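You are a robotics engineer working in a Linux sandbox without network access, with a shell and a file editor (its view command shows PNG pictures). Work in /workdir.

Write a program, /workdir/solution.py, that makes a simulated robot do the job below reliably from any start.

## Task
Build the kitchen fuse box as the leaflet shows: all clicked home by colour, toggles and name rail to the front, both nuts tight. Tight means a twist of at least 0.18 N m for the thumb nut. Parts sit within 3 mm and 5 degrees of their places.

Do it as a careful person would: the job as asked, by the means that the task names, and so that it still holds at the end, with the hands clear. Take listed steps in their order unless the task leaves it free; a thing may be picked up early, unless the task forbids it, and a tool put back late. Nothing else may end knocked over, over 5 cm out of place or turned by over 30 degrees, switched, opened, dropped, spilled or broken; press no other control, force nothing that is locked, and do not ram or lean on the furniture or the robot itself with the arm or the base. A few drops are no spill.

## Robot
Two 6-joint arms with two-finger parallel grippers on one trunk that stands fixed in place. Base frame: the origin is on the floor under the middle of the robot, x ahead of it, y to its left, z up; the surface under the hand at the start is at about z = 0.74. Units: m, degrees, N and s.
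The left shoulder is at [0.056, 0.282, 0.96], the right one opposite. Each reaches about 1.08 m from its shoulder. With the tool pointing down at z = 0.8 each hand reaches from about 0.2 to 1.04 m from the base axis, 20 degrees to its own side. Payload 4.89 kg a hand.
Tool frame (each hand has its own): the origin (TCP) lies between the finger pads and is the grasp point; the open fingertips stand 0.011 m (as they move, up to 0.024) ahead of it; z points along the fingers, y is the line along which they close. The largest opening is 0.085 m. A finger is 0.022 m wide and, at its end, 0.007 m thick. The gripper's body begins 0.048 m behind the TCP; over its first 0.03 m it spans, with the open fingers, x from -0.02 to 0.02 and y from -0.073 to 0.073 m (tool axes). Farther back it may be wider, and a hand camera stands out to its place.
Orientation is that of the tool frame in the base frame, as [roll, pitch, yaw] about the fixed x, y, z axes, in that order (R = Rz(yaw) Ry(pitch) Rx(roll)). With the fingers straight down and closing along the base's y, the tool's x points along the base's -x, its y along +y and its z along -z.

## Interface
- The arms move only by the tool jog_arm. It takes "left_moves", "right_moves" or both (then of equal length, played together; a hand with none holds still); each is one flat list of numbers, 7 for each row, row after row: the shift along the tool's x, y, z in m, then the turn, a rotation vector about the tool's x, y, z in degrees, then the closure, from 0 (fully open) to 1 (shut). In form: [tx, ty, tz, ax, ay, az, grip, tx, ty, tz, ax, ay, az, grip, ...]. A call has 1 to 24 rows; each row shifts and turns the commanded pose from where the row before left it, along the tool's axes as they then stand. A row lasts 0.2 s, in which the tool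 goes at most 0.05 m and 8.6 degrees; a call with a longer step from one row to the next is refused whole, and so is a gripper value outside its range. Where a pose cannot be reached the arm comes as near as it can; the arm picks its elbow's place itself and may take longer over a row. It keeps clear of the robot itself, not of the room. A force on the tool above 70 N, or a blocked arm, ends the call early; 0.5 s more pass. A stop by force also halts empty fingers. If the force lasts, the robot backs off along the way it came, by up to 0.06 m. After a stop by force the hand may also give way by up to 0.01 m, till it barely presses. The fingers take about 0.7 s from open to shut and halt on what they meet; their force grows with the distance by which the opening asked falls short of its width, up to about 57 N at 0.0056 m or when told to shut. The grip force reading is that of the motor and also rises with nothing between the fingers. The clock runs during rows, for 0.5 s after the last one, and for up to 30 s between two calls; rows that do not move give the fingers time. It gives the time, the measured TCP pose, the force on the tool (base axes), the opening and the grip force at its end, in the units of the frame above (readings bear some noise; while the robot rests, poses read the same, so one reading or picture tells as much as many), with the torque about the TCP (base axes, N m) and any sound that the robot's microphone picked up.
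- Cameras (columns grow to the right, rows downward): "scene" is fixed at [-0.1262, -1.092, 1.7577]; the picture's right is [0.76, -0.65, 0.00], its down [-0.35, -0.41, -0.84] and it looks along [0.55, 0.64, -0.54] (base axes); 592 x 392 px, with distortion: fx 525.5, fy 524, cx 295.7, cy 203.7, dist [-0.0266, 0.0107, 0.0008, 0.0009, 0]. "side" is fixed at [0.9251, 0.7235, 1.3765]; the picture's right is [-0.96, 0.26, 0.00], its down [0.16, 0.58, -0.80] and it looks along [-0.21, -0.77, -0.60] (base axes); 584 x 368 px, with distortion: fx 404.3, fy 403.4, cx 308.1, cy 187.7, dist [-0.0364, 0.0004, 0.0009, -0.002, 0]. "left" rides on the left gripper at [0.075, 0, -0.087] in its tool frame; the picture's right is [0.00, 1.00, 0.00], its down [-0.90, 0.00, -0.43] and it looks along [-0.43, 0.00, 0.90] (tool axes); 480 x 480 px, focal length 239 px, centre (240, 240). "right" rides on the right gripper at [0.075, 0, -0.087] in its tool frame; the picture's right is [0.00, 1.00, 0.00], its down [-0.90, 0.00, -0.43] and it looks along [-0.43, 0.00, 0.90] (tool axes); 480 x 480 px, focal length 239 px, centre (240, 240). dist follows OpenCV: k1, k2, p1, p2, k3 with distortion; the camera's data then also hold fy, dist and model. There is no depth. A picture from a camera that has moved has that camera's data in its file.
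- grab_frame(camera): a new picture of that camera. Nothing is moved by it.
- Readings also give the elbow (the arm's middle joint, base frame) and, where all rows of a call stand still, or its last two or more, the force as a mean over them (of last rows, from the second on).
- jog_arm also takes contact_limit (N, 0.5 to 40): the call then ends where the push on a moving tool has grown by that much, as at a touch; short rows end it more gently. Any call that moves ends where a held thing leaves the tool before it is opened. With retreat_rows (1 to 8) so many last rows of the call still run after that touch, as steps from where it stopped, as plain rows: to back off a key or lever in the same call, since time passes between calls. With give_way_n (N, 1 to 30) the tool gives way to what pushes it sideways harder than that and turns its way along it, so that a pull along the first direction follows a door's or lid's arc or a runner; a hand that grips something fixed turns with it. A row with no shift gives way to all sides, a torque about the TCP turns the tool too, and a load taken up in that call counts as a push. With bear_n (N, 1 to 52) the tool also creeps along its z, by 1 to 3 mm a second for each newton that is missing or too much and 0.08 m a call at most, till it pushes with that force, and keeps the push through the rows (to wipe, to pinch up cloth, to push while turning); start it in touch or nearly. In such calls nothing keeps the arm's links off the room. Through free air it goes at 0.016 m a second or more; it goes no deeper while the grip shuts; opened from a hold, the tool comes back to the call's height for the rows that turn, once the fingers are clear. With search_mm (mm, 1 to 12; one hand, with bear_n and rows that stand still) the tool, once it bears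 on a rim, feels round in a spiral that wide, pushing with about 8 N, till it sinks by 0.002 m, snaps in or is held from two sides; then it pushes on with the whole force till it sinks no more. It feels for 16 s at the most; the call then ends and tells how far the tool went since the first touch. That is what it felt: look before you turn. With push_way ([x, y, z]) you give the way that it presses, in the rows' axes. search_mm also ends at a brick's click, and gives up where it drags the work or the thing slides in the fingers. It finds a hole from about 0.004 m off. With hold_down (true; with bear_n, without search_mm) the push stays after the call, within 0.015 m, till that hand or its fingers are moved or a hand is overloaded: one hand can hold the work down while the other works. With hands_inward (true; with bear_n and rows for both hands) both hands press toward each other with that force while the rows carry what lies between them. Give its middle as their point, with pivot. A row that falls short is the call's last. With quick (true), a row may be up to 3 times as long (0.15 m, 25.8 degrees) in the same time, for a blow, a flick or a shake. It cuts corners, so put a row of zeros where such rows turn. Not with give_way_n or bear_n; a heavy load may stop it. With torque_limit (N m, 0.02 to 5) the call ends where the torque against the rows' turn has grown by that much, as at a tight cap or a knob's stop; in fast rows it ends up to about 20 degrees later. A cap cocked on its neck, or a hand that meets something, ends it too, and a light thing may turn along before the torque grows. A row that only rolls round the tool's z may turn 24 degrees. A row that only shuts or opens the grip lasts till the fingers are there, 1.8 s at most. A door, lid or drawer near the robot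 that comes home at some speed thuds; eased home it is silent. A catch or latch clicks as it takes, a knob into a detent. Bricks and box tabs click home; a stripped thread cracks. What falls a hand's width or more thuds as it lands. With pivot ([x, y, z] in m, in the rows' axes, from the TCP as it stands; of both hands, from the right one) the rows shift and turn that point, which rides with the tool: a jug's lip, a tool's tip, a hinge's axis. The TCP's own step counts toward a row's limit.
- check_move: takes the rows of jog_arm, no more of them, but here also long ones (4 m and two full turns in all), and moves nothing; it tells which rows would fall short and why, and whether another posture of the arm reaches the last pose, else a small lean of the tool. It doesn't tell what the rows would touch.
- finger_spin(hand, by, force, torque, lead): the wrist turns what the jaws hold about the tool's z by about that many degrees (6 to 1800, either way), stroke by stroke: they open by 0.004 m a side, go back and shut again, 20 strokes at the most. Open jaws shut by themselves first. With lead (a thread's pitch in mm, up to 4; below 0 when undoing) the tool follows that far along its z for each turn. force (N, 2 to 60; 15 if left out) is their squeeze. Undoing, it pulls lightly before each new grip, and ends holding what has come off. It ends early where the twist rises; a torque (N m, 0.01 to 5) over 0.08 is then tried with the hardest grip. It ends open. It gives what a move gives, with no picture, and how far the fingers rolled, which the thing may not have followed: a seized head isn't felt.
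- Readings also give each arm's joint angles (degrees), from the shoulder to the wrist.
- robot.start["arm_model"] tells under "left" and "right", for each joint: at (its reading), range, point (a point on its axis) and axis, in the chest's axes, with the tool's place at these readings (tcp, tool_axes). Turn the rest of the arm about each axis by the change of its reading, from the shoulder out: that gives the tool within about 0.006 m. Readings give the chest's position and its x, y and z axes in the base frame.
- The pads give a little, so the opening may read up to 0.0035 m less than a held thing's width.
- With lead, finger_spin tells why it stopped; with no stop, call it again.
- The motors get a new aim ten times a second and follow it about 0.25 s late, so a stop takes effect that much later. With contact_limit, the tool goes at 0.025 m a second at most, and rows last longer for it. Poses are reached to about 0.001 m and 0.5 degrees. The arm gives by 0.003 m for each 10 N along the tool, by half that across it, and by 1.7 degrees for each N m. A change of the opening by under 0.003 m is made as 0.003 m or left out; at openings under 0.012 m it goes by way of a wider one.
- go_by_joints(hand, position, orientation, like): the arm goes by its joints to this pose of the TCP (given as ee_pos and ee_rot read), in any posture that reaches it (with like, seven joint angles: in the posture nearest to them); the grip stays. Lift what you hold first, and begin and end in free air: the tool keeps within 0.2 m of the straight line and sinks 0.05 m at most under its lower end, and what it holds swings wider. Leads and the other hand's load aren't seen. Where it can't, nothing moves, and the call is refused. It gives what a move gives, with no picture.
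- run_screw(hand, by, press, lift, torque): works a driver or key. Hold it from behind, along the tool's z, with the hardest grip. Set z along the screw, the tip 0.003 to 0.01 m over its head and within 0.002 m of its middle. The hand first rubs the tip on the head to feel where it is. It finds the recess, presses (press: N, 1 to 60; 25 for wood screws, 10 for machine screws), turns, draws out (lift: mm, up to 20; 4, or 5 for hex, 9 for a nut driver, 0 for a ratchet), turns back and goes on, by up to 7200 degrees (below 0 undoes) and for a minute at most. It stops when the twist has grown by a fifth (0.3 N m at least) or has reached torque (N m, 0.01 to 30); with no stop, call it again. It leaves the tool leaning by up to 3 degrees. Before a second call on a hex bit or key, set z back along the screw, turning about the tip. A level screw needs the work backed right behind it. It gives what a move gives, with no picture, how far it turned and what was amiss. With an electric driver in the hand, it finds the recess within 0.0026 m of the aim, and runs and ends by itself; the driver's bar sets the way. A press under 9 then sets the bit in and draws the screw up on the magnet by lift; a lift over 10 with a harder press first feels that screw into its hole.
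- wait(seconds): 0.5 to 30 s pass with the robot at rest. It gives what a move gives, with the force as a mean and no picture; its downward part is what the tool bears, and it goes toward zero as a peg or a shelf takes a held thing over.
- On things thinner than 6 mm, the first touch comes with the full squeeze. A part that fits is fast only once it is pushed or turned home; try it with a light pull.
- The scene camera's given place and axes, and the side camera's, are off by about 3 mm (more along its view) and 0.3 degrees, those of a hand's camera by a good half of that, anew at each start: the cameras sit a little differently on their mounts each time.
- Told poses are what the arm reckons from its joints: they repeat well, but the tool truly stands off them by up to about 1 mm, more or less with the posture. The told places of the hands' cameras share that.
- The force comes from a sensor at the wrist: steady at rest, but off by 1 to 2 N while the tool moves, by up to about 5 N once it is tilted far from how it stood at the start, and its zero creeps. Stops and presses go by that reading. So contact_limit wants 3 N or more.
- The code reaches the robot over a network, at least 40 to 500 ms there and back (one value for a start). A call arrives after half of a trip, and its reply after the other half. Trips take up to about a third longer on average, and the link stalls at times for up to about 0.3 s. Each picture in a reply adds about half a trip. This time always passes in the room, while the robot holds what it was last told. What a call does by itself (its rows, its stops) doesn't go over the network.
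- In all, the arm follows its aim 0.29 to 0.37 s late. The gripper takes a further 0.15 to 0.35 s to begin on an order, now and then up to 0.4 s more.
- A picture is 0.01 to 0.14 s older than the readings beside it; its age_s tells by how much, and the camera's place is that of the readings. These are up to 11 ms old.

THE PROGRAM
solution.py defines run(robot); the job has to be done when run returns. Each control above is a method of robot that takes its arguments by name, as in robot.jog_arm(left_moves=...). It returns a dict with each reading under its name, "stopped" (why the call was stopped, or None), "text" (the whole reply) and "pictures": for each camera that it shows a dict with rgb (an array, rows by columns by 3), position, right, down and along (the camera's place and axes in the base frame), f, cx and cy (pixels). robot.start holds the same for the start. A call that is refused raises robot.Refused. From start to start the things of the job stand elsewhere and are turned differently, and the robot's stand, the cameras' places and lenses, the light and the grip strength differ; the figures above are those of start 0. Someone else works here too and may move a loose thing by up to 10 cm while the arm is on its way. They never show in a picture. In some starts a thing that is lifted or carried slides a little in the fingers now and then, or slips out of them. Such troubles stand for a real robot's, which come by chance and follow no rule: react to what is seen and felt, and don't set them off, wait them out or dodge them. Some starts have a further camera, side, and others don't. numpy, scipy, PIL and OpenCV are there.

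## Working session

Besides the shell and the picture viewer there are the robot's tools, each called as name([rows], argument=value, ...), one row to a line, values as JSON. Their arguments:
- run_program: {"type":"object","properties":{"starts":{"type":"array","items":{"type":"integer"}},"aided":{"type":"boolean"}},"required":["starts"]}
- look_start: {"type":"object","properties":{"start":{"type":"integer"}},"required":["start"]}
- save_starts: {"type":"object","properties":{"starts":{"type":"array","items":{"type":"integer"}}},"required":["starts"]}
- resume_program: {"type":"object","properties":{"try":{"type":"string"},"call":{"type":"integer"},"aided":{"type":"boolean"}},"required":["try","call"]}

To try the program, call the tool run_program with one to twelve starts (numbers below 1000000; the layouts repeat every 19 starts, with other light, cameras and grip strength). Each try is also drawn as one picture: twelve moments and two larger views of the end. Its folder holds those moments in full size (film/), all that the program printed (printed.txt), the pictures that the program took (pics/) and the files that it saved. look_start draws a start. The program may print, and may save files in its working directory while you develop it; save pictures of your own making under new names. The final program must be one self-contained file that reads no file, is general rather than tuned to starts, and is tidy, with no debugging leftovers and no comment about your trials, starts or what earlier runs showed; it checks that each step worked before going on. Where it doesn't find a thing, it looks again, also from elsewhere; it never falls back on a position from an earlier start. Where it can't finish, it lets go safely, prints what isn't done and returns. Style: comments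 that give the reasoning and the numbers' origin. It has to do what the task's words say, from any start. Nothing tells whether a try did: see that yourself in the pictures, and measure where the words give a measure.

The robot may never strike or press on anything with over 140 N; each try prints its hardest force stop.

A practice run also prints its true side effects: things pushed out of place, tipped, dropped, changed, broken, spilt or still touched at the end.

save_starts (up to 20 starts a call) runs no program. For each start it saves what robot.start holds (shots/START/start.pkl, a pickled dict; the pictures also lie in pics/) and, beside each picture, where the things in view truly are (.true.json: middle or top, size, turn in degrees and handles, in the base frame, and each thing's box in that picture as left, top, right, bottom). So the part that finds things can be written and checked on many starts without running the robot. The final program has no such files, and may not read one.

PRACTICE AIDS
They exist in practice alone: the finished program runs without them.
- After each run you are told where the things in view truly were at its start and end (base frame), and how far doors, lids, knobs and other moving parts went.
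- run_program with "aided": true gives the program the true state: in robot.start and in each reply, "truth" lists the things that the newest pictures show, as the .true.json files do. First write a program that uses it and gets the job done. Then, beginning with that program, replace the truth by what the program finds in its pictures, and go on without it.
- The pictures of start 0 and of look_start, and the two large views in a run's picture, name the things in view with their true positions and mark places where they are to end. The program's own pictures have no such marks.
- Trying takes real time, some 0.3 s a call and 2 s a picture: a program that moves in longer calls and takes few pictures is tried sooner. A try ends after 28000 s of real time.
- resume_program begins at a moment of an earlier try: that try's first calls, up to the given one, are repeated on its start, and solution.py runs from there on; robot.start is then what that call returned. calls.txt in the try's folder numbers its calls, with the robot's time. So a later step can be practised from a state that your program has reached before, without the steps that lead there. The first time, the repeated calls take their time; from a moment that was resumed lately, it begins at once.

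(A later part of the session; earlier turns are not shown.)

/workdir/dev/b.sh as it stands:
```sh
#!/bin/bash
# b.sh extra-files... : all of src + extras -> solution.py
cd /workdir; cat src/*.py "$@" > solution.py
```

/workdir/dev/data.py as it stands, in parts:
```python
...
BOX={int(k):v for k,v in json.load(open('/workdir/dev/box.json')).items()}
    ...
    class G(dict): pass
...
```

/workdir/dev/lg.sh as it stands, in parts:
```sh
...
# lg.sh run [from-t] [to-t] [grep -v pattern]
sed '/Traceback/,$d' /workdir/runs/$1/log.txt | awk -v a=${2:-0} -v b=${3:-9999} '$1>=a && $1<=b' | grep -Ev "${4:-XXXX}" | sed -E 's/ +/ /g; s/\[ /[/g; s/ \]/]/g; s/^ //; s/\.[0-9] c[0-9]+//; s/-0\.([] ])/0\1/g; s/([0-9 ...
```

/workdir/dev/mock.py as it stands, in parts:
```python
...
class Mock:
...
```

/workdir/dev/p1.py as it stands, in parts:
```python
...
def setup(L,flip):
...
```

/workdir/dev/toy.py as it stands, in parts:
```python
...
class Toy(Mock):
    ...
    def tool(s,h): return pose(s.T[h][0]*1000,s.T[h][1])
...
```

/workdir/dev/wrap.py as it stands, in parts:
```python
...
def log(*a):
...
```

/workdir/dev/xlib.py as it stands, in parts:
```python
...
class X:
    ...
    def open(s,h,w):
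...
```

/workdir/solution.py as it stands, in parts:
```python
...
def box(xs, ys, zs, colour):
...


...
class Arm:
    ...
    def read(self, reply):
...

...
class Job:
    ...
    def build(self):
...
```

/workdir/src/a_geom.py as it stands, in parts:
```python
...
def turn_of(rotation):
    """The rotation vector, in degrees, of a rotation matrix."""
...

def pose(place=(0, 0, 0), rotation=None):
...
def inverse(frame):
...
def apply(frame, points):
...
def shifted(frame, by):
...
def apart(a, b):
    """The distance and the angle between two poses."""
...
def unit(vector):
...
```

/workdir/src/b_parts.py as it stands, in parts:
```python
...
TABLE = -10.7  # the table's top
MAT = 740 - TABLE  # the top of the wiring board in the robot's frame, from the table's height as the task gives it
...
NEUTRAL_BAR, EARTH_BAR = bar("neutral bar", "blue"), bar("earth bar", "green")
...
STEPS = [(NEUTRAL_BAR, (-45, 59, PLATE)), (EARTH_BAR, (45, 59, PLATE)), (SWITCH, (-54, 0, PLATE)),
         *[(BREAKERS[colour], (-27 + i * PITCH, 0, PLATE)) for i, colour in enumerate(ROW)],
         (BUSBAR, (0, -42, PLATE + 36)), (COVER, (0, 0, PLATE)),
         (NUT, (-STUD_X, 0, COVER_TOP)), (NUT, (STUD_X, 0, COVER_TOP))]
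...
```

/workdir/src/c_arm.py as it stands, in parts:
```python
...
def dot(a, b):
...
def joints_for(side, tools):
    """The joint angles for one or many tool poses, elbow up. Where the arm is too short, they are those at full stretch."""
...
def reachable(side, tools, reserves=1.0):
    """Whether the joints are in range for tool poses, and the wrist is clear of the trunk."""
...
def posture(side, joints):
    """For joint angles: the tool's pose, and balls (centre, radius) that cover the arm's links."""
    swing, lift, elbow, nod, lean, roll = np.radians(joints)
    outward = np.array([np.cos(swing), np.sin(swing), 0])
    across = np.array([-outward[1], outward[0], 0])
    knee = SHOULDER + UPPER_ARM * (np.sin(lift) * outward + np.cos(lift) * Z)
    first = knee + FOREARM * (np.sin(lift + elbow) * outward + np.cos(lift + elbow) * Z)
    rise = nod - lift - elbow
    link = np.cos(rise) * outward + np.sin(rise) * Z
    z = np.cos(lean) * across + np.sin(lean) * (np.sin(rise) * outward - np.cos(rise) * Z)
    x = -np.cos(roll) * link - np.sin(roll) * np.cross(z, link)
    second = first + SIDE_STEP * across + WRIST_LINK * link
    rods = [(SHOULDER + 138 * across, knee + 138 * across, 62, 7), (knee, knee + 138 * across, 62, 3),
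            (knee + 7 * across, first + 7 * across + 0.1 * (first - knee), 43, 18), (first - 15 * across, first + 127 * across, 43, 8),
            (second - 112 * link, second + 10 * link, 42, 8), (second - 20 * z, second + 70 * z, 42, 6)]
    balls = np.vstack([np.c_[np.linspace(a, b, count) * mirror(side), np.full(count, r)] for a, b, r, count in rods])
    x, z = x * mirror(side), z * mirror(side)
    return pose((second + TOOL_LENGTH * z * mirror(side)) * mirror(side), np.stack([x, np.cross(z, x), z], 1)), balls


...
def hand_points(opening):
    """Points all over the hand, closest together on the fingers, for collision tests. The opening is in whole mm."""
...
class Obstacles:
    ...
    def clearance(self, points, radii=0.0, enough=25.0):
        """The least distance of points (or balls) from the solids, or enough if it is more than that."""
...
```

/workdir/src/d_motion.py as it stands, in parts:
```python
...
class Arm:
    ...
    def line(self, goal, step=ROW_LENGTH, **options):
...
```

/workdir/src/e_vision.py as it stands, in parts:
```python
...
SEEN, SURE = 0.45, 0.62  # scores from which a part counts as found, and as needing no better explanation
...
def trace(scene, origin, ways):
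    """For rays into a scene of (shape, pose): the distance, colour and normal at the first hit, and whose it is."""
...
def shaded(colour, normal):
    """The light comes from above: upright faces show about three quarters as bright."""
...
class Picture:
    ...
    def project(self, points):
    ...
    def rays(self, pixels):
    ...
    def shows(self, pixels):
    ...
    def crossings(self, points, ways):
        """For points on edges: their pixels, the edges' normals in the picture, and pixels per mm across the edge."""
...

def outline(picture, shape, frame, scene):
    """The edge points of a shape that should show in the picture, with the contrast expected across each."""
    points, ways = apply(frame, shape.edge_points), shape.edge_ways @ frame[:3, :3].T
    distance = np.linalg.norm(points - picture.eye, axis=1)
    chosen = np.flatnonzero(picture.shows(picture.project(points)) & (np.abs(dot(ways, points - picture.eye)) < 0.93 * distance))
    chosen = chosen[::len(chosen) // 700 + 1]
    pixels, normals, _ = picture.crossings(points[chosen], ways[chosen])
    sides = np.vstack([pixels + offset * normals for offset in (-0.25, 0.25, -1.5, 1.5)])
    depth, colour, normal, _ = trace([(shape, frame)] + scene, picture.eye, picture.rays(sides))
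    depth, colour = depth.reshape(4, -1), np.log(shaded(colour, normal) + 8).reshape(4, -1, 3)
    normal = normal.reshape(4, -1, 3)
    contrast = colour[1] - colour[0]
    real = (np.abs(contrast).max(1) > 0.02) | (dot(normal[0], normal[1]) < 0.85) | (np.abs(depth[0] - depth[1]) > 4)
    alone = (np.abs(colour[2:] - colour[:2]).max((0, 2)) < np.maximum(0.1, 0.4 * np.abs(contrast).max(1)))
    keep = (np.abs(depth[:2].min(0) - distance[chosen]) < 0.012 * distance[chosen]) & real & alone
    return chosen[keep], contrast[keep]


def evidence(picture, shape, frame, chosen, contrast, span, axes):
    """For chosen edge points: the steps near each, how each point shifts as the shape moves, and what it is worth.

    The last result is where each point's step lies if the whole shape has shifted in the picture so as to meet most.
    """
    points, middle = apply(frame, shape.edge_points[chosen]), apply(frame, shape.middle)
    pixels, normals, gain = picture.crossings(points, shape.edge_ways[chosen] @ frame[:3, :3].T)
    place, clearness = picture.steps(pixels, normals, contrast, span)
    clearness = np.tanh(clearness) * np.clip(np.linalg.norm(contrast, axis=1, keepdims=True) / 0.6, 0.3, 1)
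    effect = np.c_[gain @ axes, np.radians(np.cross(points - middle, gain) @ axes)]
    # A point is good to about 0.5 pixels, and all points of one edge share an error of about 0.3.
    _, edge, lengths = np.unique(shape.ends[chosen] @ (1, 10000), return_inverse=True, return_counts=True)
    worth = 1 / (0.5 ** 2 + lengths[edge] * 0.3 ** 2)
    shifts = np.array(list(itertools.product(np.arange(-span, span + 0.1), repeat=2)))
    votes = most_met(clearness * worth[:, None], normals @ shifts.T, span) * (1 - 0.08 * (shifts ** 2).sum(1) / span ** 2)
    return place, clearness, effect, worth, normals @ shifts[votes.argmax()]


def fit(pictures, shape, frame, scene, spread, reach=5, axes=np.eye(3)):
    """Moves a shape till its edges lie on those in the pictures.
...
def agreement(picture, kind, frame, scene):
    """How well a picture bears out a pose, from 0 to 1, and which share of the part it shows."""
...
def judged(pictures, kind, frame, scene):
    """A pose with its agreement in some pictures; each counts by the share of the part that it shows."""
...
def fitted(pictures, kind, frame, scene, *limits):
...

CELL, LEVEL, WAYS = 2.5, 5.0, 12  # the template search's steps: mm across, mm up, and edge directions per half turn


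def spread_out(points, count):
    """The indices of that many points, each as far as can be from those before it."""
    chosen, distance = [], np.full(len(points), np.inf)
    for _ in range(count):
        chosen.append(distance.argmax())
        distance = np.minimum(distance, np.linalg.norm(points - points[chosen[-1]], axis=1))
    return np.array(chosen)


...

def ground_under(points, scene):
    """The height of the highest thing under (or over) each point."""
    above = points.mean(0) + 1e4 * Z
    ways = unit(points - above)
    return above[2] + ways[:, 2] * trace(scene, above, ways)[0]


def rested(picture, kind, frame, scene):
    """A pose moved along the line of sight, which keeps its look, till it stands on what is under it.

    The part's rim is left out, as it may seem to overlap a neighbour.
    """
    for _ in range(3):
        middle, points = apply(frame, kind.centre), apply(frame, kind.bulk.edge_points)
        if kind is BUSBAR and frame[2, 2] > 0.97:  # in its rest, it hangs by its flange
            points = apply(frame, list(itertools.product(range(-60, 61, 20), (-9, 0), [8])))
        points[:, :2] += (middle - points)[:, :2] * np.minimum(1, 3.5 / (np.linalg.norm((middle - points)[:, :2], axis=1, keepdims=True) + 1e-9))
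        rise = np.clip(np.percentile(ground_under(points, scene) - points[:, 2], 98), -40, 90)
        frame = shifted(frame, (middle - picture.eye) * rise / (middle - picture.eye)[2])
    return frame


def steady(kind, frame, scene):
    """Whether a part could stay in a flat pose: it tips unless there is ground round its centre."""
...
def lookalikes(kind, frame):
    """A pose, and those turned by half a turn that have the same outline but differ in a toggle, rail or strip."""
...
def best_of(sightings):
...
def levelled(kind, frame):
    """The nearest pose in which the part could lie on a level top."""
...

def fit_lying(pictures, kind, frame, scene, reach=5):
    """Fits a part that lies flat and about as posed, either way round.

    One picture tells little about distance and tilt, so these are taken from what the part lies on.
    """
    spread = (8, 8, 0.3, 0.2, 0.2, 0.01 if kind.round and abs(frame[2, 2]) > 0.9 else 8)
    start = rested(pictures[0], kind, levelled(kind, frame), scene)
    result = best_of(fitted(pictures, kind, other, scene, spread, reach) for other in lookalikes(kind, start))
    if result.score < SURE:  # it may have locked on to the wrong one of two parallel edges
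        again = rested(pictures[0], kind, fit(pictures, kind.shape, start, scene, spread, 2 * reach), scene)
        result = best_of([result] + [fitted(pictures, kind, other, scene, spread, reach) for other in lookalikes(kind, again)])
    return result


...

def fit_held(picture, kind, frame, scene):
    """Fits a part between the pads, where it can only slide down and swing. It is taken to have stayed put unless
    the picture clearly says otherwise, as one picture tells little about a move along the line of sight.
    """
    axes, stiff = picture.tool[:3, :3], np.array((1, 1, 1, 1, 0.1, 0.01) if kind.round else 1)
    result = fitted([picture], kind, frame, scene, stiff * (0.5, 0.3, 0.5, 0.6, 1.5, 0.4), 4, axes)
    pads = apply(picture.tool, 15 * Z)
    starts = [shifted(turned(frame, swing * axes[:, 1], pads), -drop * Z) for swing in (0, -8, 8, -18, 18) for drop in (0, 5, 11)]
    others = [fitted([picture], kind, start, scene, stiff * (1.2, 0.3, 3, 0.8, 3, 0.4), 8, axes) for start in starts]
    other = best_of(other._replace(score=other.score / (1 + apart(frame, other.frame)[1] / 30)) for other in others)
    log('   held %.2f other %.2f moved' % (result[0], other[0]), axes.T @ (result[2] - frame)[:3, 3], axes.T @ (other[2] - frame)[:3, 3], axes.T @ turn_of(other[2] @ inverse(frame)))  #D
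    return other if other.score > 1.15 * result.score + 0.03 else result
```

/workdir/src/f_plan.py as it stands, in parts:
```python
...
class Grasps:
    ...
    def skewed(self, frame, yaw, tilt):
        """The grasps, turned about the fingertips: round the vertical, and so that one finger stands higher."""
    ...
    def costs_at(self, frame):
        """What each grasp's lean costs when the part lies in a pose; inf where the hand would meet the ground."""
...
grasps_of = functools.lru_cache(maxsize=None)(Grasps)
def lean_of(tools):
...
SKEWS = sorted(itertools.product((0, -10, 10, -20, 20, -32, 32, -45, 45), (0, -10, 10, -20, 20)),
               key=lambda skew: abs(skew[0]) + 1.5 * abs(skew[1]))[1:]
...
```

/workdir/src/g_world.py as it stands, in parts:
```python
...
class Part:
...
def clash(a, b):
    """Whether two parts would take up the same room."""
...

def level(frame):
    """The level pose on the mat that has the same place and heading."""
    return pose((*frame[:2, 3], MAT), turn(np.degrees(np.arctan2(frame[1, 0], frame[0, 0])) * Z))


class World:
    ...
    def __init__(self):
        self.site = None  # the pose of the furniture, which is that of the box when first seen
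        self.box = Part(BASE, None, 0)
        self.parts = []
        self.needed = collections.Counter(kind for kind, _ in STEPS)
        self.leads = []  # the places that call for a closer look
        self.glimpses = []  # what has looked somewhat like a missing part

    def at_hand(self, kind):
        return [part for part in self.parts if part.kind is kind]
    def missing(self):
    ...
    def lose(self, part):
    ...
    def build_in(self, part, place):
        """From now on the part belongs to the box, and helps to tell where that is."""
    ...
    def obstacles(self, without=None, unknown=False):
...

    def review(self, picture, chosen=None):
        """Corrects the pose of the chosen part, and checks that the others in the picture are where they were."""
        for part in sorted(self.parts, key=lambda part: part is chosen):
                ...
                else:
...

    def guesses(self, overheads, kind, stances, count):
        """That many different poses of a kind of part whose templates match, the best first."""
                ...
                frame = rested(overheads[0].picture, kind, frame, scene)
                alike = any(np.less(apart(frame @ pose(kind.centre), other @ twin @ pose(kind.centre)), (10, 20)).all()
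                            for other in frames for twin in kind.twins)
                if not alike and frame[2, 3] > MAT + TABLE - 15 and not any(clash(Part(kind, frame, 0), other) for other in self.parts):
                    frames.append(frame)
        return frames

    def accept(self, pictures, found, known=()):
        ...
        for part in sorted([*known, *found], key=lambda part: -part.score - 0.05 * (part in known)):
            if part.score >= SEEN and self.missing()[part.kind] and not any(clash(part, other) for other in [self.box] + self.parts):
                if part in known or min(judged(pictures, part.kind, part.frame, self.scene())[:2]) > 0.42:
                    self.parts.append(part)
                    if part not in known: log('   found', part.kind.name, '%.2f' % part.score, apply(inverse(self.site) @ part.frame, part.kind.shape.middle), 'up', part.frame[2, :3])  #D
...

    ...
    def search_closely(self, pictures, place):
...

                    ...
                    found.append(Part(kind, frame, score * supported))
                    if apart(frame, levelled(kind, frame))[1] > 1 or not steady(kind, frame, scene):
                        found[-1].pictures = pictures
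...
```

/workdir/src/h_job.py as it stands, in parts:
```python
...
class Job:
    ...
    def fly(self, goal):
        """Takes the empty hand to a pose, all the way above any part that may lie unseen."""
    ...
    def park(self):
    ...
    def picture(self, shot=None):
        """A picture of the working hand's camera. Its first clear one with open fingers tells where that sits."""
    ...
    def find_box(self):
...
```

```bash
cd /workdir; cat > dev/e7.py <<'E'

# ---- experiment: how far the links reach
def _build(self):
    arm = self.arms[0]; w = self.world
    self.arm = self.arms[1]; self.park(); self.arm = arm
    self.find_box(); ob = w.obstacles(unknown=True); bare = w.obstacles()
    rng = np.random.default_rng(int(abs(arm.tool[:3, 3]).sum() * 100) + int(self.robot.start['left_ee_pos'][0] * 1e4))
    for test in range(4):
        for _ in range(20000):
            j = rng.uniform((-30, 20, 60, 60, 25, -120), (45, 100, 150, 245, 135, 120)); tool, balls = posture('left', j)
            low = balls[:, 2] - balls[:, 3]; i = low.argmin(); b = apply(inverse(w.site), balls[i, :3])
            hand = apply(tool, hand_points(85))
            group = 0 if i < 28 else 1 if i < 36 else 2
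            if not (abs(low[i] - 760) < 25 and -340 < b[1] < -230 and abs(b[0]) < 300 and hand[:, 2].min() > low[i] + 50): continue
            if (test < 2) != (i == 27): continue
            goal = shifted(tool, (730 - low[i]) * Z); start = shifted(goal, 150 * Z)
            if not all(reachable('left', shifted(goal, h * Z), 1.5) for h in (0, 50, 100, 150)): continue
            t2, b2 = posture('left', joints_for('left', goal)); far = apply(inverse(w.site), b2[:, :3])[:, 1] + b2[:, 3] > -170
            if (far.any() and ob.clearance(b2[far, :3], b2[far, 3]) < 15) or apply(inverse(w.site) @ t2, hand_points(85))[:, 1].max() > -150 and apply(t2, hand_points(85))[:, 2].min() < MAT + 100: continue
            break
        else:
            log('none'); continue
        try:
            self.fly(start); arm.line(shifted(goal, 60 * Z))
            why = arm.line(goal, step=3)
        except Trouble as t: why = str(t)
        j = joints_for('left', arm.tool); balls = posture('left', j)[1]; low = balls[:, 2] - balls[:, 3] - 740
        log('RES', j.round(1).tolist(), 'fore', low[10:28].min(), 'w1', low[28:36].min(), 'w2', low[36:44].min(), low[36:44].argmin(), 'w3', low[44:].min(), apply(inverse(w.site), balls[low.argmin(), :3]), why)
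        arm.line(start)
Job.build = _build
E
dev/b.sh dev/wrap.py dev/e7.py; cd dev; sed -n 1,60p mock.py | head -70
```

```text
"""Kinematic stand-in for the robot: no physics, blank pictures."""
import pickle,json,numpy as np
from scipy.spatial.transform import Rotation as R_
def truth_of(start):
    import glob
    out={}
    for f in glob.glob(f'/workdir/shots/{start}/pics/*.true.json'):
        d=json.load(open(f)); d=d if isinstance(d,list) else d.get('things',d)
        for t in d: out[(t['name'],tuple(np.round(t['centre'],2)))]=t
    return list(out.values())
class Mock:
    class Refused(Exception): pass
    def __init__(s,start):
        s.start=pickle.load(open(f'/workdir/shots/{start}/start.pkl','rb')); s.start['truth']=truth_of(start); s.t=0; s.calls=0
        s.T={h:(np.array(s.start[h+'_ee_pos']),R_.from_euler('xyz',s.start[h+'_ee_rot'],degrees=True).as_matrix()) for h in('left','right')}
        s.w={'left':.085,'right':.085}
    def reply(s):
        r=dict(stopped=None,text='',t=s.t,truth=s.start['truth'])
        for h,(p,R) in s.T.items():
            r.update({h+'_ee_pos':p.round(4).tolist(),h+'_ee_rot':R_.from_matrix(R).as_euler('xyz',degrees=True).round(1).tolist(),h+'_contact_force':[0,0,0],h+'_moment':[0,0,0],h+'_opening':s.w[h]})
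        return r
    def jog_arm(s,**k):
        s.calls+=1
        for h in s.T:
            rows=np.reshape(k.get(h+'_moves',[]),(-1,7)); assert len(rows)<=24
            for r in rows:
                assert np.linalg.norm(r[:3])<=.05 and (np.linalg.norm(r[3:6])<=8.6 or not r[:5].any() and abs(r[5])<=24) and 0<=r[6]<=1,r
                p,R=s.T[h]; s.T[h]=(p+R@r[:3],R@R_.from_rotvec(r[3:6],degrees=True).as_matrix()); s.w[h]=.085*(1-r[6]); s.t+=.2
        s.t+=.8
        return s.reply()
    def grab_frame(s,camera):
        r=dict(text='',stopped=None,truth=s.start['truth']); r['pictures']={camera:s.start['pictures'][camera]}; s.t+=.4; return r
```

```bash
cd /workdir/dev; export OMP_NUM_THREADS=1 OPENBLAS_NUM_THREADS=1; cat > /tmp/m6.py <<'E'
import sys,os; sys.path.insert(0,'/workdir/dev'); os.chdir('/tmp')
from data import BOX; from mock import Mock
g={'__name__':'builtins'}; exec(open('/workdir/solution.py').read(),g)
g['log']=lambda *a: print(*[round(float(x),1) if isinstance(x,float) else x for x in a])
for L in (9,4):
    def fb(self): self.world.site=self.world.box.frame=g['pose']((*BOX[L],g['MAT']),g['turn']((0,0,-90)))
    g['Job'].find_box=fb; j=g['Job'](Mock(L)); import time; t=time.time(); j.build(); print(time.time()-t)
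E
python /tmp/m6.py
```

```text
RES [44.3, 71.6, 66.6, 219.2, 32.7, 46.1] fore -10.2 w1 19.1 w2 8.2 0 w3 112.9 [ -32.8  -305.57   22.12] None
RES [42.0, 69.5, 71.8, 218.2, 84.1, -87.2] fore -10.6 w1 19.9 w2 9.3 0 w3 102.5 [ -68.11 -303.35   21.66] None
none
none
15.213856220245361
RES [44.3, 74.0, 61.0, 237.8, 131.9, -74.4] fore -10.4 w1 17.3 w2 6.6 0 w3 112.5 [  33.43 -239.34   21.93] None
RES [38.8, 60.9, 95.1, 229.0, 39.9, -49.0] fore -10.2 w1 25.6 w2 15.1 0 w3 109.2 [-121.76 -323.4    22.07] None
none
none
13.601152896881104
```

```bash
cd /workdir; sed -i 's/            if (test < 2) != (i == 27): continue/            if test % 2 and j[3] > 205: continue/; s/(730 - low\[i\])/(712 - low[i])/; s/shifted(goal, 60 \* Z))/shifted(goal, 75 * Z))/' dev/e7.py; dev/b.sh dev/wrap.py dev/e7.py; cd dev; OMP_NUM_THREADS=1 python /tmp/m6.py
```

```text
RES [44.3, 73.6, 65.5, 220.1, 32.7, 46.1] fore -28.6 w1 1.0 w2 -9.8 0 w3 94.9 [ -32.99 -305.87    3.74] None
none
RES [30.5, 68.0, 79.8, 242.0, 44.5, 51.5] fore -28.7 w1 4.5 w2 -6.5 0 w3 104.2 [-197.43 -260.95    3.65] None
none
15.64995813369751
RES [38.8, 63.1, 94.1, 230.3, 39.8, -49.0] fore -28.6 w1 7.6 w2 -2.9 0 w3 91.2 [-122.37 -323.94    3.73] None
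none
RES [40.9, 72.8, 67.5, 222.9, 28.5, -107.8] fore -29.4 w1 0.7 w2 -10.2 0 w3 96.6 [ -18.82 -234.44    2.87] None
none
14.802687168121338
```

```bash
cd /workdir; sed -i 's/            if test % 2 and j\[3\] > 205: continue/            if test % 2 and j[1] + j[2] < 160 or not test % 2 and j[1] + j[2] > 145: continue/; s/range(20000)/range(30000)/' dev/e7.py; dev/b.sh dev/wrap.py dev/e7.py; cd dev; OMP_NUM_THREADS=1 python /tmp/m6.py
```

```text
RES [44.3, 73.6, 65.5, 220.1, 32.7, 46.1] fore -28.6 w1 1.0 w2 -9.8 0 w3 94.9 [ -32.99 -305.87    3.74] None
none
RES [41.9, 72.5, 68.2, 218.8, 56.3, -76.8] fore -29.1 w1 1.2 w2 -9.5 0 w3 88.0 [ -61.97 -294.29    3.18] None
none
21.07850694656372
RES [44.3, 76.0, 59.7, 244.2, 107.5, 114.2] fore -29.1 w1 -1.0 w2 -11.4 0 w3 88.8 [  33.38 -239.37    3.2 ] None
RES [28.1, 60.2, 105.2, 229.0, 35.0, 110.9] fore -28.7 w1 9.2 w2 -0.6 0 w3 82.0 [-239.11 -327.13    3.57] None
RES [39.8, 67.5, 81.4, 243.4, 89.3, 55.4] fore -29.6 w1 3.9 w2 -7.0 0 w3 103.1 [ -70.44 -277.1     2.65] None
none
11.959402799606323
```

run_program(starts=[104,99,102])

```text
start 104: the program ran to its end; ended at 69 s after 13 calls; force stops 0; side effects: none; picture: runs/012_start104/film.png
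truly, at the start (base frame, m): fuse box cover middle [0.945, 0.177, 0.787], turned -90.0 degrees; earth leakage switch middle [0.747, -0.269, 0.769], turned 84.0 degrees; hob breaker middle [0.935, -0.43, 0.787], turned -90.0 degrees; appliance breaker middle [0.805, -0.37, 0.787], turned -90.0 degrees; appliance breaker middle [0.935, -0.29, 0.787], turned -90.0 degrees; socket breaker middle [0.805, -0.475, 0.787], turned -90.0 degrees; socket breaker middle [0.935, -0.36, 0.787], turned -90.0 degrees; light breaker middle [0.805, -0.422, 0.787], turned -90.0 degrees; neutral bar middle [0.989, -0.259, 0.758], turned -2.0 degrees; earth bar middle [1.044, -0.067, 0.758], turned 118.0 degrees; comb busbar middle [0.776, 0.215, 0.774], turned -90.0 degrees; thumb nut middle [0.755, 0.09, 0.758], turned -90.0 degrees; thumb nut middle [0.815, 0.09, 0.758], turned -90.0 degrees; fuse box base middle [0.855, -0.1, 0.8], turned -90.0 degrees
truly, at the end (base frame, m): fuse box cover middle [0.945, 0.177, 0.787], turned -90.0 degrees; earth leakage switch middle [0.747, -0.269, 0.769], turned 84.0 degrees; hob breaker middle [0.935, -0.43, 0.787], turned -90.0 degrees; appliance breaker middle [0.805, -0.37, 0.787], turned -90.0 degrees; appliance breaker middle [0.935, -0.29, 0.787], turned -90.0 degrees; socket breaker middle [0.805, -0.475, 0.787], turned -90.0 degrees; socket breaker middle [0.935, -0.36, 0.787], turned -90.0 degrees; light breaker middle [0.805, -0.422, 0.787], turned -90.0 degrees; neutral bar middle [0.989, -0.259, 0.758], turned -2.0 degrees; earth bar middle [1.044, -0.067, 0.758], turned 118.0 degrees; comb busbar middle [0.776, 0.215, 0.774], turned -90.0 degrees; thumb nut middle [0.755, 0.09, 0.758], turned -90.0 degrees; thumb nut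 middle [0.815, 0.09, 0.758], turned -90.0 degrees
The fuse box is built.

start 99: the program ran to its end; ended at 66 s after 17 calls; force stops 0; side effects: none; picture: runs/012_start99/film.png
truly, at the start (base frame, m): fuse box cover middle [0.895, 0.227, 0.787], turned -90.0 degrees; earth leakage switch middle [0.661, -0.36, 0.769], turned -177.0 degrees; hob breaker middle [0.885, -0.38, 0.787], turned -90.0 degrees; appliance breaker middle [0.755, -0.32, 0.787], turned -90.0 degrees; appliance breaker middle [0.885, -0.24, 0.787], turned -90.0 degrees; socket breaker middle [0.755, -0.425, 0.787], turned -90.0 degrees; socket breaker middle [0.885, -0.31, 0.787], turned -90.0 degrees; light breaker middle [0.755, -0.372, 0.787], turned -90.0 degrees; neutral bar middle [0.925, -0.083, 0.758], turned -106.0 degrees; earth bar middle [0.931, 0.031, 0.758], turned 63.0 degrees; comb busbar middle [0.726, 0.265, 0.774], turned -90.0 degrees; thumb nut middle [0.705, 0.14, 0.758], turned -90.0 degrees; thumb nut middle [0.765, 0.14, 0.758], turned -90.0 degrees
truly, at the end (base frame, m): fuse box cover middle [0.895, 0.227, 0.787], turned -90.0 degrees; earth leakage switch middle [0.661, -0.36, 0.769], turned -177.0 degrees; hob breaker middle [0.885, -0.38, 0.787], turned -90.0 degrees; appliance breaker middle [0.755, -0.32, 0.787], turned -90.0 degrees; appliance breaker middle [0.885, -0.24, 0.787], turned -90.0 degrees; socket breaker middle [0.755, -0.425, 0.787], turned -90.0 degrees; socket breaker middle [0.885, -0.31, 0.787], turned -90.0 degrees; light breaker middle [0.755, -0.372, 0.787], turned -90.0 degrees; neutral bar middle [0.925, -0.083, 0.758], turned -106.0 degrees; earth bar middle [0.931, 0.031, 0.758], turned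 63.0 degrees; comb busbar middle [0.726, 0.265, 0.774], turned -90.0 degrees; thumb nut middle [0.705, 0.14, 0.758], turned -90.0 degrees; thumb nut middle [0.765, 0.14, 0.758], turned -90.0 degrees
The fuse box is built.

start 102: the program ran to its end; ended at 71 s after 17 calls; force stops 0; side effects: none; picture: runs/012_start102/film.png
truly, at the start (base frame, m): fuse box cover middle [0.895, 0.377, 0.787], turned -90.0 degrees; earth leakage switch middle [0.78, -0.095, 0.769], turned -161.0 degrees; hob breaker middle [0.885, -0.23, 0.787], turned -90.0 degrees; appliance breaker middle [0.755, -0.17, 0.787], turned -90.0 degrees; appliance breaker middle [0.885, -0.09, 0.787], turned -90.0 degrees; socket breaker middle [0.755, -0.275, 0.787], turned -90.0 degrees; socket breaker middle [0.885, -0.16, 0.787], turned -90.0 degrees; light breaker middle [0.755, -0.222, 0.787], turned -90.0 degrees; neutral bar middle [0.974, 0.02, 0.758], turned 161.0 degrees; earth bar middle [0.959, 0.217, 0.758], turned 169.0 degrees; comb busbar middle [0.726, 0.415, 0.774], turned -90.0 degrees; thumb nut middle [0.705, 0.29, 0.758], turned -90.0 degrees; thumb nut middle [0.765, 0.29, 0.758], turned -90.0 degrees; fuse box base middle [0.805, 0.1, 0.8], turned -90.0 degrees; wiring board middle [0.835, 0.1, 0.756], turned -90.0 degrees
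truly, at the end (base frame, m): fuse box cover middle [0.895, 0.377, 0.787], turned -90.0 degrees; earth leakage switch middle [0.78, -0.095, 0.769], turned -161.0 degrees; hob breaker middle [0.885, -0.23, 0.787], turned -90.0 degrees; appliance breaker middle [0.755, -0.17, 0.787], turned -90.0 degrees; appliance breaker middle [0.885, -0.09, 0.787], turned -90.0 degrees; socket breaker middle [0.755, -0.275, 0.787], turned -90.0 degrees; socket breaker middle [0.885, -0.16, 0.787], turned -90.0 degrees; light breaker middle [0.755, -0.222, 0.787], turned -90.0 degrees; neutral bar middle [0.974, 0.02, 0.758], turned 161.0 degrees; earth bar middle [0.959, 0.217, 0.758], turned 169.0 degrees; comb busbar middle [0.726, 0.415, 0.774], turned -90.0 degrees; thumb nut middle [0.705, 0.29, 0.758], turned -90.0 degrees; thumb nut middle [0.765, 0.29, 0.758], turned -90.0 degrees
The fuse box is built.
```

```bash
cd /workdir; grep -h "RES\|Error" runs/012_start*/log.txt | cut -c1-260 | sed 's/; the commanded.*//; s/stopped in row//'
```

```text
  23.2 c6 RES [40.6, 66.7, 75.6, 225.7, 79.1, 44.6] fore 4.49 w1 35.48 w2 24.56 0 w3 128.02 [ 109.18 -252.38   36.79]  24 (left hand): the arm was blocked (forearm on something outside)
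  34.6 c10 RES [14.2, 55.0, 113.0, 242.5, 43.5, 85.6] fore -0.97 w1 37.38 w2 26.81 0 w3 121.82 [-208.33 -319.95   31.33]  24 (left hand): the arm was blocked (forearm on something outside)
  52.2 c14 RES [41.2, 66.4, 76.2, 232.6, 77.6, 96.1] fore 4.77 w1 35.9 w2 24.9 0 w3 136.9 [ 112.27 -258.87   37.07]  22 (left hand): the arm was blocked (forearm on something outside)
  18.9 c6 RES [34.8, 66.5, 78.6, 207.7, 27.5, 113.7] fore -7.52 w1 24.65 w2 15.0 0 w3 99.46 [-153.92 -277.97   24.78]  24 (left hand): the arm was blocked (forearm on something outside)
  47.5 c10 RES [41.9, 72.0, 62.4, 234.6, 35.1, -30.5] fore 7.32 w1 34.72 w2 23.91 0 w3 132.07 [ -41.74 -270.71   39.62]  23 (left hand): the arm was blocked (forearm on something outside)
  18.6 c6 RES [39.7, 69.6, 70.6, 222.1, 77.2, 85.9] fore -5.98 w1 24.15 w2 13.27 0 w3 114.54 [ -36.24 -231.52   26.32]  23 (left hand): the arm was blocked (forearm on something outside)
  31.6 c10 RES [24.6, 55.7, 109.7, 242.8, 68.5, 99.0] fore -0.94 w1 37.0 w2 26.29 0 w3 121.29 [-275.15 -329.78   31.36]  23 (left hand): the arm was blocked (forearm on something outside)
  46.9 c14 RES [43.7, 66.9, 77.7, 237.4, 63.9, 12.3] fore -7.48 w1 24.47 w2 13.48 0 w3 124.46 [ -25.14 -287.08   24.82]  23 (left hand): the arm was blocked (forearm on something outside)
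```

```bash
cd /workdir; python - <<'E'
def sub(f,a,b):
    s=open(f).read(); assert s.count(a)==1,(f,a,s.count(a)); open(f,'w').write(s.replace(a,b))
sub('src/c_arm.py','''(knee + 7 * across, first + 7 * across + 0.1 * (first - knee), 43, 18), (first - 15 * across, first + 127 * across, 43, 8),
            (second - 112 * link, second + 10 * link, 42, 8), (second - 20 * z, second + 70 * z, 42, 6)]''',
'''(knee, first + 0.03 * (first - knee), 61, 14), (first, first + 127 * across, 48, 7),
            (second - 115 * link, second + 12 * link, 48, 7), (second - 20 * z, second + 70 * z, 44, 6)]''')
E
cd dev; export OMP_NUM_THREADS=1 OPENBLAS_NUM_THREADS=1; (python p1.py 9 > /tmp/pa.txt &  python p1.py 18 > /tmp/pb.txt; wait); cat /tmp/pa.txt /tmp/pb.txt | sed -E 's/\[[0-9,]+\]//g' | cut -c1-230
```

```text
9 0 t=81 cpu=24 R10/10(141)NoneR40/50(99)R10/10(48) EXC GiveUp('no hand can get at the earth bar')
9 1 t=80 cpu=22 R10/10(141)NoneR40/50(99)R10/10(49) EXC GiveUp('no hand can get at the earth bar')
18 0 t=354 cpu=34 R40/50(150)L60/30(191) L0/0(34)!coverL50/50(203)(20, 0)L30/60(108)R0/0(58) R20/70(101)NoneR0/0(15) R0/0(24) R0/0(20) R0/0(22) R0/0(20) R0/0(40) R0/0(21) L0/0(53) L0/0(25) L0/0(30) R0/0(62)
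18 1 t=328 cpu=15 R30/30(155)R40/50(99)R20/20(75) L40/40(213)(-10, 0)L40/50(98)R0/0(56) R60/30(135) R0/0(21) R0/0(20) R0/0(22) R0/0(20) R0/0(37) R0/0(21) L0/0(53) L0/0(22) L0/0(30) R0/0(62)
```

```bash
cd /workdir/dev; export OMP_NUM_THREADS=1 OPENBLAS_NUM_THREADS=1; cat > /tmp/m7.py <<'E'
import sys; sys.path.insert(0,'/workdir/dev')
from p1 import *
for L in (9,18):
  m,job=setup(L,0); w=job.world
  nb=w.at_hand(NEUTRAL_BAR)[0]; w.build_in(nb,pose(STEPS[0][1]))
  part=w.at_hand(EARTH_BAR)[0]; G=grasps_of(EARTH_BAR); ob=w.obstacles(part)
  print(L,'bar',apply(inverse(w.site),part.frame[:3,3]))
  ok=G.costs_at(part.frame)<np.inf
  for side in('left','right'):
    res=[]
    for skew in [(0,0)]+SKEWS[:20]:
      T=part.frame@G.skewed(part.frame,*skew); J=joints_for(side,T); 
      for i in np.flatnonzero(ok&reachable(side,T,0.5))[::3]:
        tool,balls=posture(side,J[i]); hand=ob.clearance(apply(tool,hand_points(int(min(85,G.widths[i]+9)))))
        if hand<1.3: continue
        cl=np.array([ob.clearance(b[None,:3],b[3:],30) for b in balls[10:]]); k=cl.argmin()+10
        res.append((cl.min(),k,apply(inverse(w.site),balls[k,:3]).round(),J[i].round(),skew,G.zones[i],round(lean_of(T[i]))))
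    res.sort(key=lambda r:-r[0]); print(side,len(res))
    for r in res[:3]+res[10:11]: print('  ',r)
E
python /tmp/m7.py | sed 's/np.float64//g; s/array//g; s/np.int64//g; s/  */ /g'
```

```text
9 bar [-27.8 179.2 6.8]
left 1
 ((-18.929269125483074), (23), ([-293., -10., 103.]), ([ 16., 91., 13., 153., 79., 171.]), (32, 0), (2.0), 50)
right 43
 ((1.6544450947840232), (31), ([113., -12., 148.]), ([ 5., 89., 10., 129., 61., 152.]), (10, 10), (1.0), 41)
 ((1.5285077829558986), (31), ([101., -20., 148.]), ([ 6., 86., 16., 134., 65., -34.]), (20, 0), (1.0), 40)
 ((0.8804677077740735), (26), ([143., -9., 147.]), ([ 10., 86., 18., 142., 78., 166.]), (0, 0), (1.0), 40)
 ((-6.123129377651253), (31), ([ 82., -34., 140.]), ([ 8., 83., 23., 142., 71., 156.]), (10, 0), (1.0), 40)
18 bar [-78.6 193. 6.8]
left 6
 ((10.394258083912518), (23), ([-291., 3., 144.]), ([ 13., 87., 16., 142., 83., 171.]), (-32, 0), (1.0), 40)
 ((8.28111206400854), (23), ([-291., 5., 142.]), ([ 13., 88., 14., 141., 83., 171.]), (-32, 0), (1.0), 40)
 ((5.785492958309078), (23), ([-290., -4., 140.]), ([ 13., 85., 21., 145., 83., 171.]), (-32, 0), (1.0), 40)
right 1
 ((-20.98970626873006), (27), ([101., -35., 102.]), ([ 15., 91., 14., 154., 80., 172.]), (20, 0), (1.0), 50)
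```

```bash
cd /workdir; cat > /tmp/ed.py <<'E'
def sub(f,a,b):
    f='/workdir/src/'+f; s=open(f).read(); assert s.count(a)==1,(f,a,s.count(a)); open(f,'w').write(s.replace(a,b))
def between(f,a,b,new):
    f='/workdir/src/'+f; s=open(f).read(); assert s.count(a)==1,(f,a,s.count(a)); i=s.index(a); j=s.index(b,i) if b else len(s); open(f,'w').write(s[:i]+new+s[j:])
E
cp /tmp/ed.py dev/ed.py; cp -r src /tmp/src_before; cd dev; python - <<'E'
from ed import *
between('e_vision.py','def outline(','def evidence(','''def outline(picture, shape, frame, scene):
    """The edge points of a shape that should show in the picture, with the contrast expected across each.

    Those are left out that lie close to another edge, be it the shape's own or one that would be there without it.
    """
    points, ways = apply(frame, shape.edge_points), shape.edge_ways @ frame[:3, :3].T
    distance = np.linalg.norm(points - picture.eye, axis=1)
    chosen = np.flatnonzero(picture.shows(picture.project(points)) & (np.abs(dot(ways, points - picture.eye)) < 0.93 * distance))
    chosen = chosen[::len(chosen) // 700 + 1]
    pixels, normals, _ = picture.crossings(points[chosen], ways[chosen])
    sides = picture.rays(np.vstack([pixels + offset * normals for offset in (-0.25, 0.25, -1.5, 1.5)]))
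    depth, colour, normal, _ = trace([(shape, frame)] + scene, picture.eye, sides)
    depth, colour = depth.reshape(4, -1), np.log(shaded(colour, normal) + 8).reshape(4, -1, 3)
    normal = normal.reshape(4, -1, 3)
    contrast = colour[1] - colour[0]
    real = (np.abs(contrast).max(1) > 0.02) | (dot(normal[0], normal[1]) < 0.85) | (np.abs(depth[0] - depth[1]) > 4)
    alone = (np.abs(colour[2:] - colour[:2]).max((0, 2)) < np.maximum(0.1, 0.4 * np.abs(contrast).max(1)))
    keep = np.flatnonzero((np.abs(depth[:2].min(0) - distance[chosen]) < 0.012 * distance[chosen]) & real & alone)
    if len(keep):
        sides = picture.rays(np.vstack([pixels[keep] + offset * normals[keep] for offset in (-3, 3)]))
        behind = np.log(trace(scene, picture.eye, sides)[1] + 8).reshape(2, -1, 3)
        keep = keep[dot(behind[1] - behind[0], contrast[keep]) <= 0.5 * dot(contrast[keep], contrast[keep]) + 0.02]
    return chosen[keep], contrast[keep]


''')
between('e_vision.py','CELL, LEVEL, WAYS =','def spread_out','''def nudged(picture, kind, frame, scene):
    """A pose shifted to suit one picture, by the millimetre or two by which views from different postures disagree."""
    return fitted([picture], kind, frame, scene, (1.5, 1.5, 0.7, 0.1, 0.1, 0.3), 5)


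CELL, LEVEL, WAYS = 2.5, 5.0, 12  # the template search's steps: mm across, mm up, and edge directions per half turn


''')
between('e_vision.py','def ground_under(','def rested(','''def ground_under(points, scene):
    """The height of the highest thing under (or over) each point. Things that lean do not count: they overhang."""
    above = points.mean(0) + 1e4 * Z
    ways = unit(points - above)
    return above[2] + ways[:, 2] * trace([item for item in scene if np.abs(item[1][2, :3]).max() > 0.999], above, ways)[0]


''')
between('e_vision.py','def fit_lying(','def fit_held(','''def lies_flat(kind, frame):
    return apart(frame, levelled(kind, frame))[1] < 1


def fit_lying(pictures, kind, frame, scene, reach=5):
    """Fits a part that lies flat and about as posed, either way round.

    One picture tells little about distance and tilt, so these are taken from what the part lies on.
    """
    def either_way(start):
        return [fitted(pictures, kind, other, scene, spread, reach) for other in lookalikes(kind, start) if other is start or lies_flat(kind, other)]

    spread = (8, 8, 0.3, 0.2, 0.2, 0.01 if kind.round and abs(frame[2, 2]) > 0.9 else 8)
    start = rested(pictures[0], kind, levelled(kind, frame), scene)
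    result = best_of(either_way(start))
    if result.score < SURE:  # it may have locked on to the wrong one of two parallel edges
        again = rested(pictures[0], kind, fit(pictures, kind.shape, start, scene, spread, 2 * reach), scene)
        result = best_of([result] + either_way(again))
    return result


def may_lean(kind, frame, scene):
    """Whether there is a step or a neighbour within 5 mm of a part, without which it can only lie flat."""
    points = apply(frame, kind.bulk.edge_points)
    points = points + 5 * unit((points - apply(frame, kind.centre)) * (1, 1, 0))
    above = points.mean(0) + 1e4 * Z
    return np.ptp(trace(scene, above, unit(points - above))[0]) > 3


def fit_leaning(pictures, kind, frame, scene):
    """Fits a part in any pose, which takes pictures from several sides. It is taken to lie flat if that suits them too."""
    def rescored(sighting):
        scores, shares, _ = zip(*(nudged(picture, kind, sighting.frame, scene) for picture in pictures))
        return sighting._replace(score=np.dot(scores, shares) / max(sum(shares), 1e-9))

    for reach in (9, 5):
        frame = fit(pictures, kind.shape, frame, scene, (8, 8, 8, 8, 8, 8), reach)
    leaning = best_of(fitted(pictures, kind, other, scene, (3, 3, 3, 4, 4, 4), 3) for other in lookalikes(kind, frame))
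    if leaning.score < 0.28:
        return leaning
    flat = rescored(fit_lying(pictures, kind, leaning.frame, scene, 3))
    if not may_lean(kind, leaning.frame, scene):
        return flat
    leaning = rescored(leaning)
    return flat if flat.score > 0.96 * leaning.score else leaning


''')
sub('g_world.py','''        self.glimpses = []  # what has looked somewhat like a missing part
''','''        self.glimpses = []  # what has looked somewhat like a missing part
        self.refuted = []  # the parts that a later picture did not show where they had been seen
''')
between('g_world.py','    def review(','    def guesses(','''    def was_refuted(self, part):
        return any(other.kind is part.kind and same_pose(part.kind, part.frame, other.frame) for other in self.refuted)

    def review(self, picture, chosen=None):
        """Corrects the pose of the chosen part, and checks that the others in the picture are where they were.

        A part that was found again where it had been missed is not doubted a second time.
        """
        for part in sorted(self.parts, key=lambda part: part is chosen):
            kind, scene = part.kind, self.scene(part)
            score, share = agreement(picture, kind, part.frame, scene)
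            if part is not chosen and (share < 0.7 or score > 0.35 or self.was_refuted(part)):
                continue
            if not part.pictures:
                seen = fit_lying([picture], kind, part.frame, scene, 7)
            else:
                frame = fit_leaning([picture] + part.pictures, kind, part.frame, scene).frame if part is chosen else part.frame
                seen = nudged(picture, kind, frame, scene)
            log('   review', part.kind.name, '%.2f %.2f' % (seen.score, share), (seen.frame - part.frame)[:3, 3], turn_of(seen.frame @ inverse(part.frame)))  #D
            if seen.score < 0.36:
                self.refuted.append(part)
                self.lose(part)
            else:
                part.frame, part.score = seen.frame, max(seen.score, SEEN if part is chosen else part.score)

''')
sub('g_world.py','''                alike = any(np.less(apart(frame @ pose(kind.centre), other @ twin @ pose(kind.centre)), (10, 20)).all()
                            for other in frames for twin in kind.twins)
                if not alike and frame[2, 3] > MAT + TABLE - 15 and not any(clash(Part(kind, frame, 0), other) for other in self.parts):
                    frames.append(frame)
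''','''                # The leaflet's pictures, from y = 235 on, are not parts.
                _, y, z = apply(inverse(self.site) @ frame, kind.centre)
                if y < 235 and z > TABLE - 10 and not any(same_pose(kind, frame, other) for other in frames):
                    if not any(clash(Part(kind, frame, 0), other) for other in self.parts):
                        frames.append(frame)
''')
sub('g_world.py','''def level(frame):''','''def same_pose(kind, a, b):
    """Whether two poses of a part are within 10 mm and 20 degrees of each other, its twins considered."""
    return any(np.less(apart(a @ pose(kind.centre), b @ twin @ pose(kind.centre)), (10, 20)).all() for twin in kind.twins)


def level(frame):''')
sub('g_world.py','''            if part.score >= SEEN and self.missing()[part.kind] and not any(clash(part, other) for other in [self.box] + self.parts):
                if part in known or min(judged(pictures, part.kind, part.frame, self.scene())[:2]) > 0.42:
''','''            enough = SURE if self.was_refuted(part) and part not in known else SEEN
            if part.score >= enough and self.missing()[part.kind] and not any(clash(part, other) for other in [self.box] + self.parts):
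                score, share, _ = judged(pictures, part.kind, part.frame, self.scene())
                if part in known or (score > 0.42 - 0.12 * (len(pictures) > 1) and share > 0.42):
''')
sub('g_world.py','''if apart(frame, levelled(kind, frame))[1] > 1 or not steady(kind, frame, scene):''','''if not (lies_flat(kind, frame) and steady(kind, frame, scene)):''')
E
cat w2.py | head -30; grep -n "search_closely" *.py | head
```

```text
# replay the survey pictures of a run with the present code
from ov import *
data.LAST["log"]=lambda *a:None
for run in sys.argv[1:]:
    P=pics(run); w=World(); t=time.time(); out=run; L=int(run.split('start')[1])%19
    ks=[k for k in sorted(P) if not P[k][0]['load'] and P[k][0]['opening']>84 and P[k][0]['t']<32][:4]
    pc=[Picture(P[k][1],P[k][0]['mount'],85) for k in ks]
    w.find_box(pc[0]); w.site=w.box.frame; out+=f' box {w.box.score:.2f} {w.box.frame[:2,3]-BOX[L]}'
    for p in pc[1:]:
        w.search(p,w.parts,usual=True); out+=f' m{sum(w.missing().values())}'
    T=[(KIND[t['name']],np.array(t['centre'])*1000) for t in truth_of(L) if t['name'] in KIND]
    for p in w.parts:
        d=min(np.linalg.norm(apply(p.frame,p.kind.shape.middle)-c) for k,c in T if k is p.kind)
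        if d>4 or p.score<SURE: out+=f' [{p.kind.name} {p.score:.2f} d{d:.0f}]'
    print(out,[k.name for k in w.missing()],len(w.leads),[[apply(inverse(w.site),(*q,0))[:2] for q in w.likely_places(k)] for k in w.missing()],'%.0fs'%(time.time()-t),flush=True)
```

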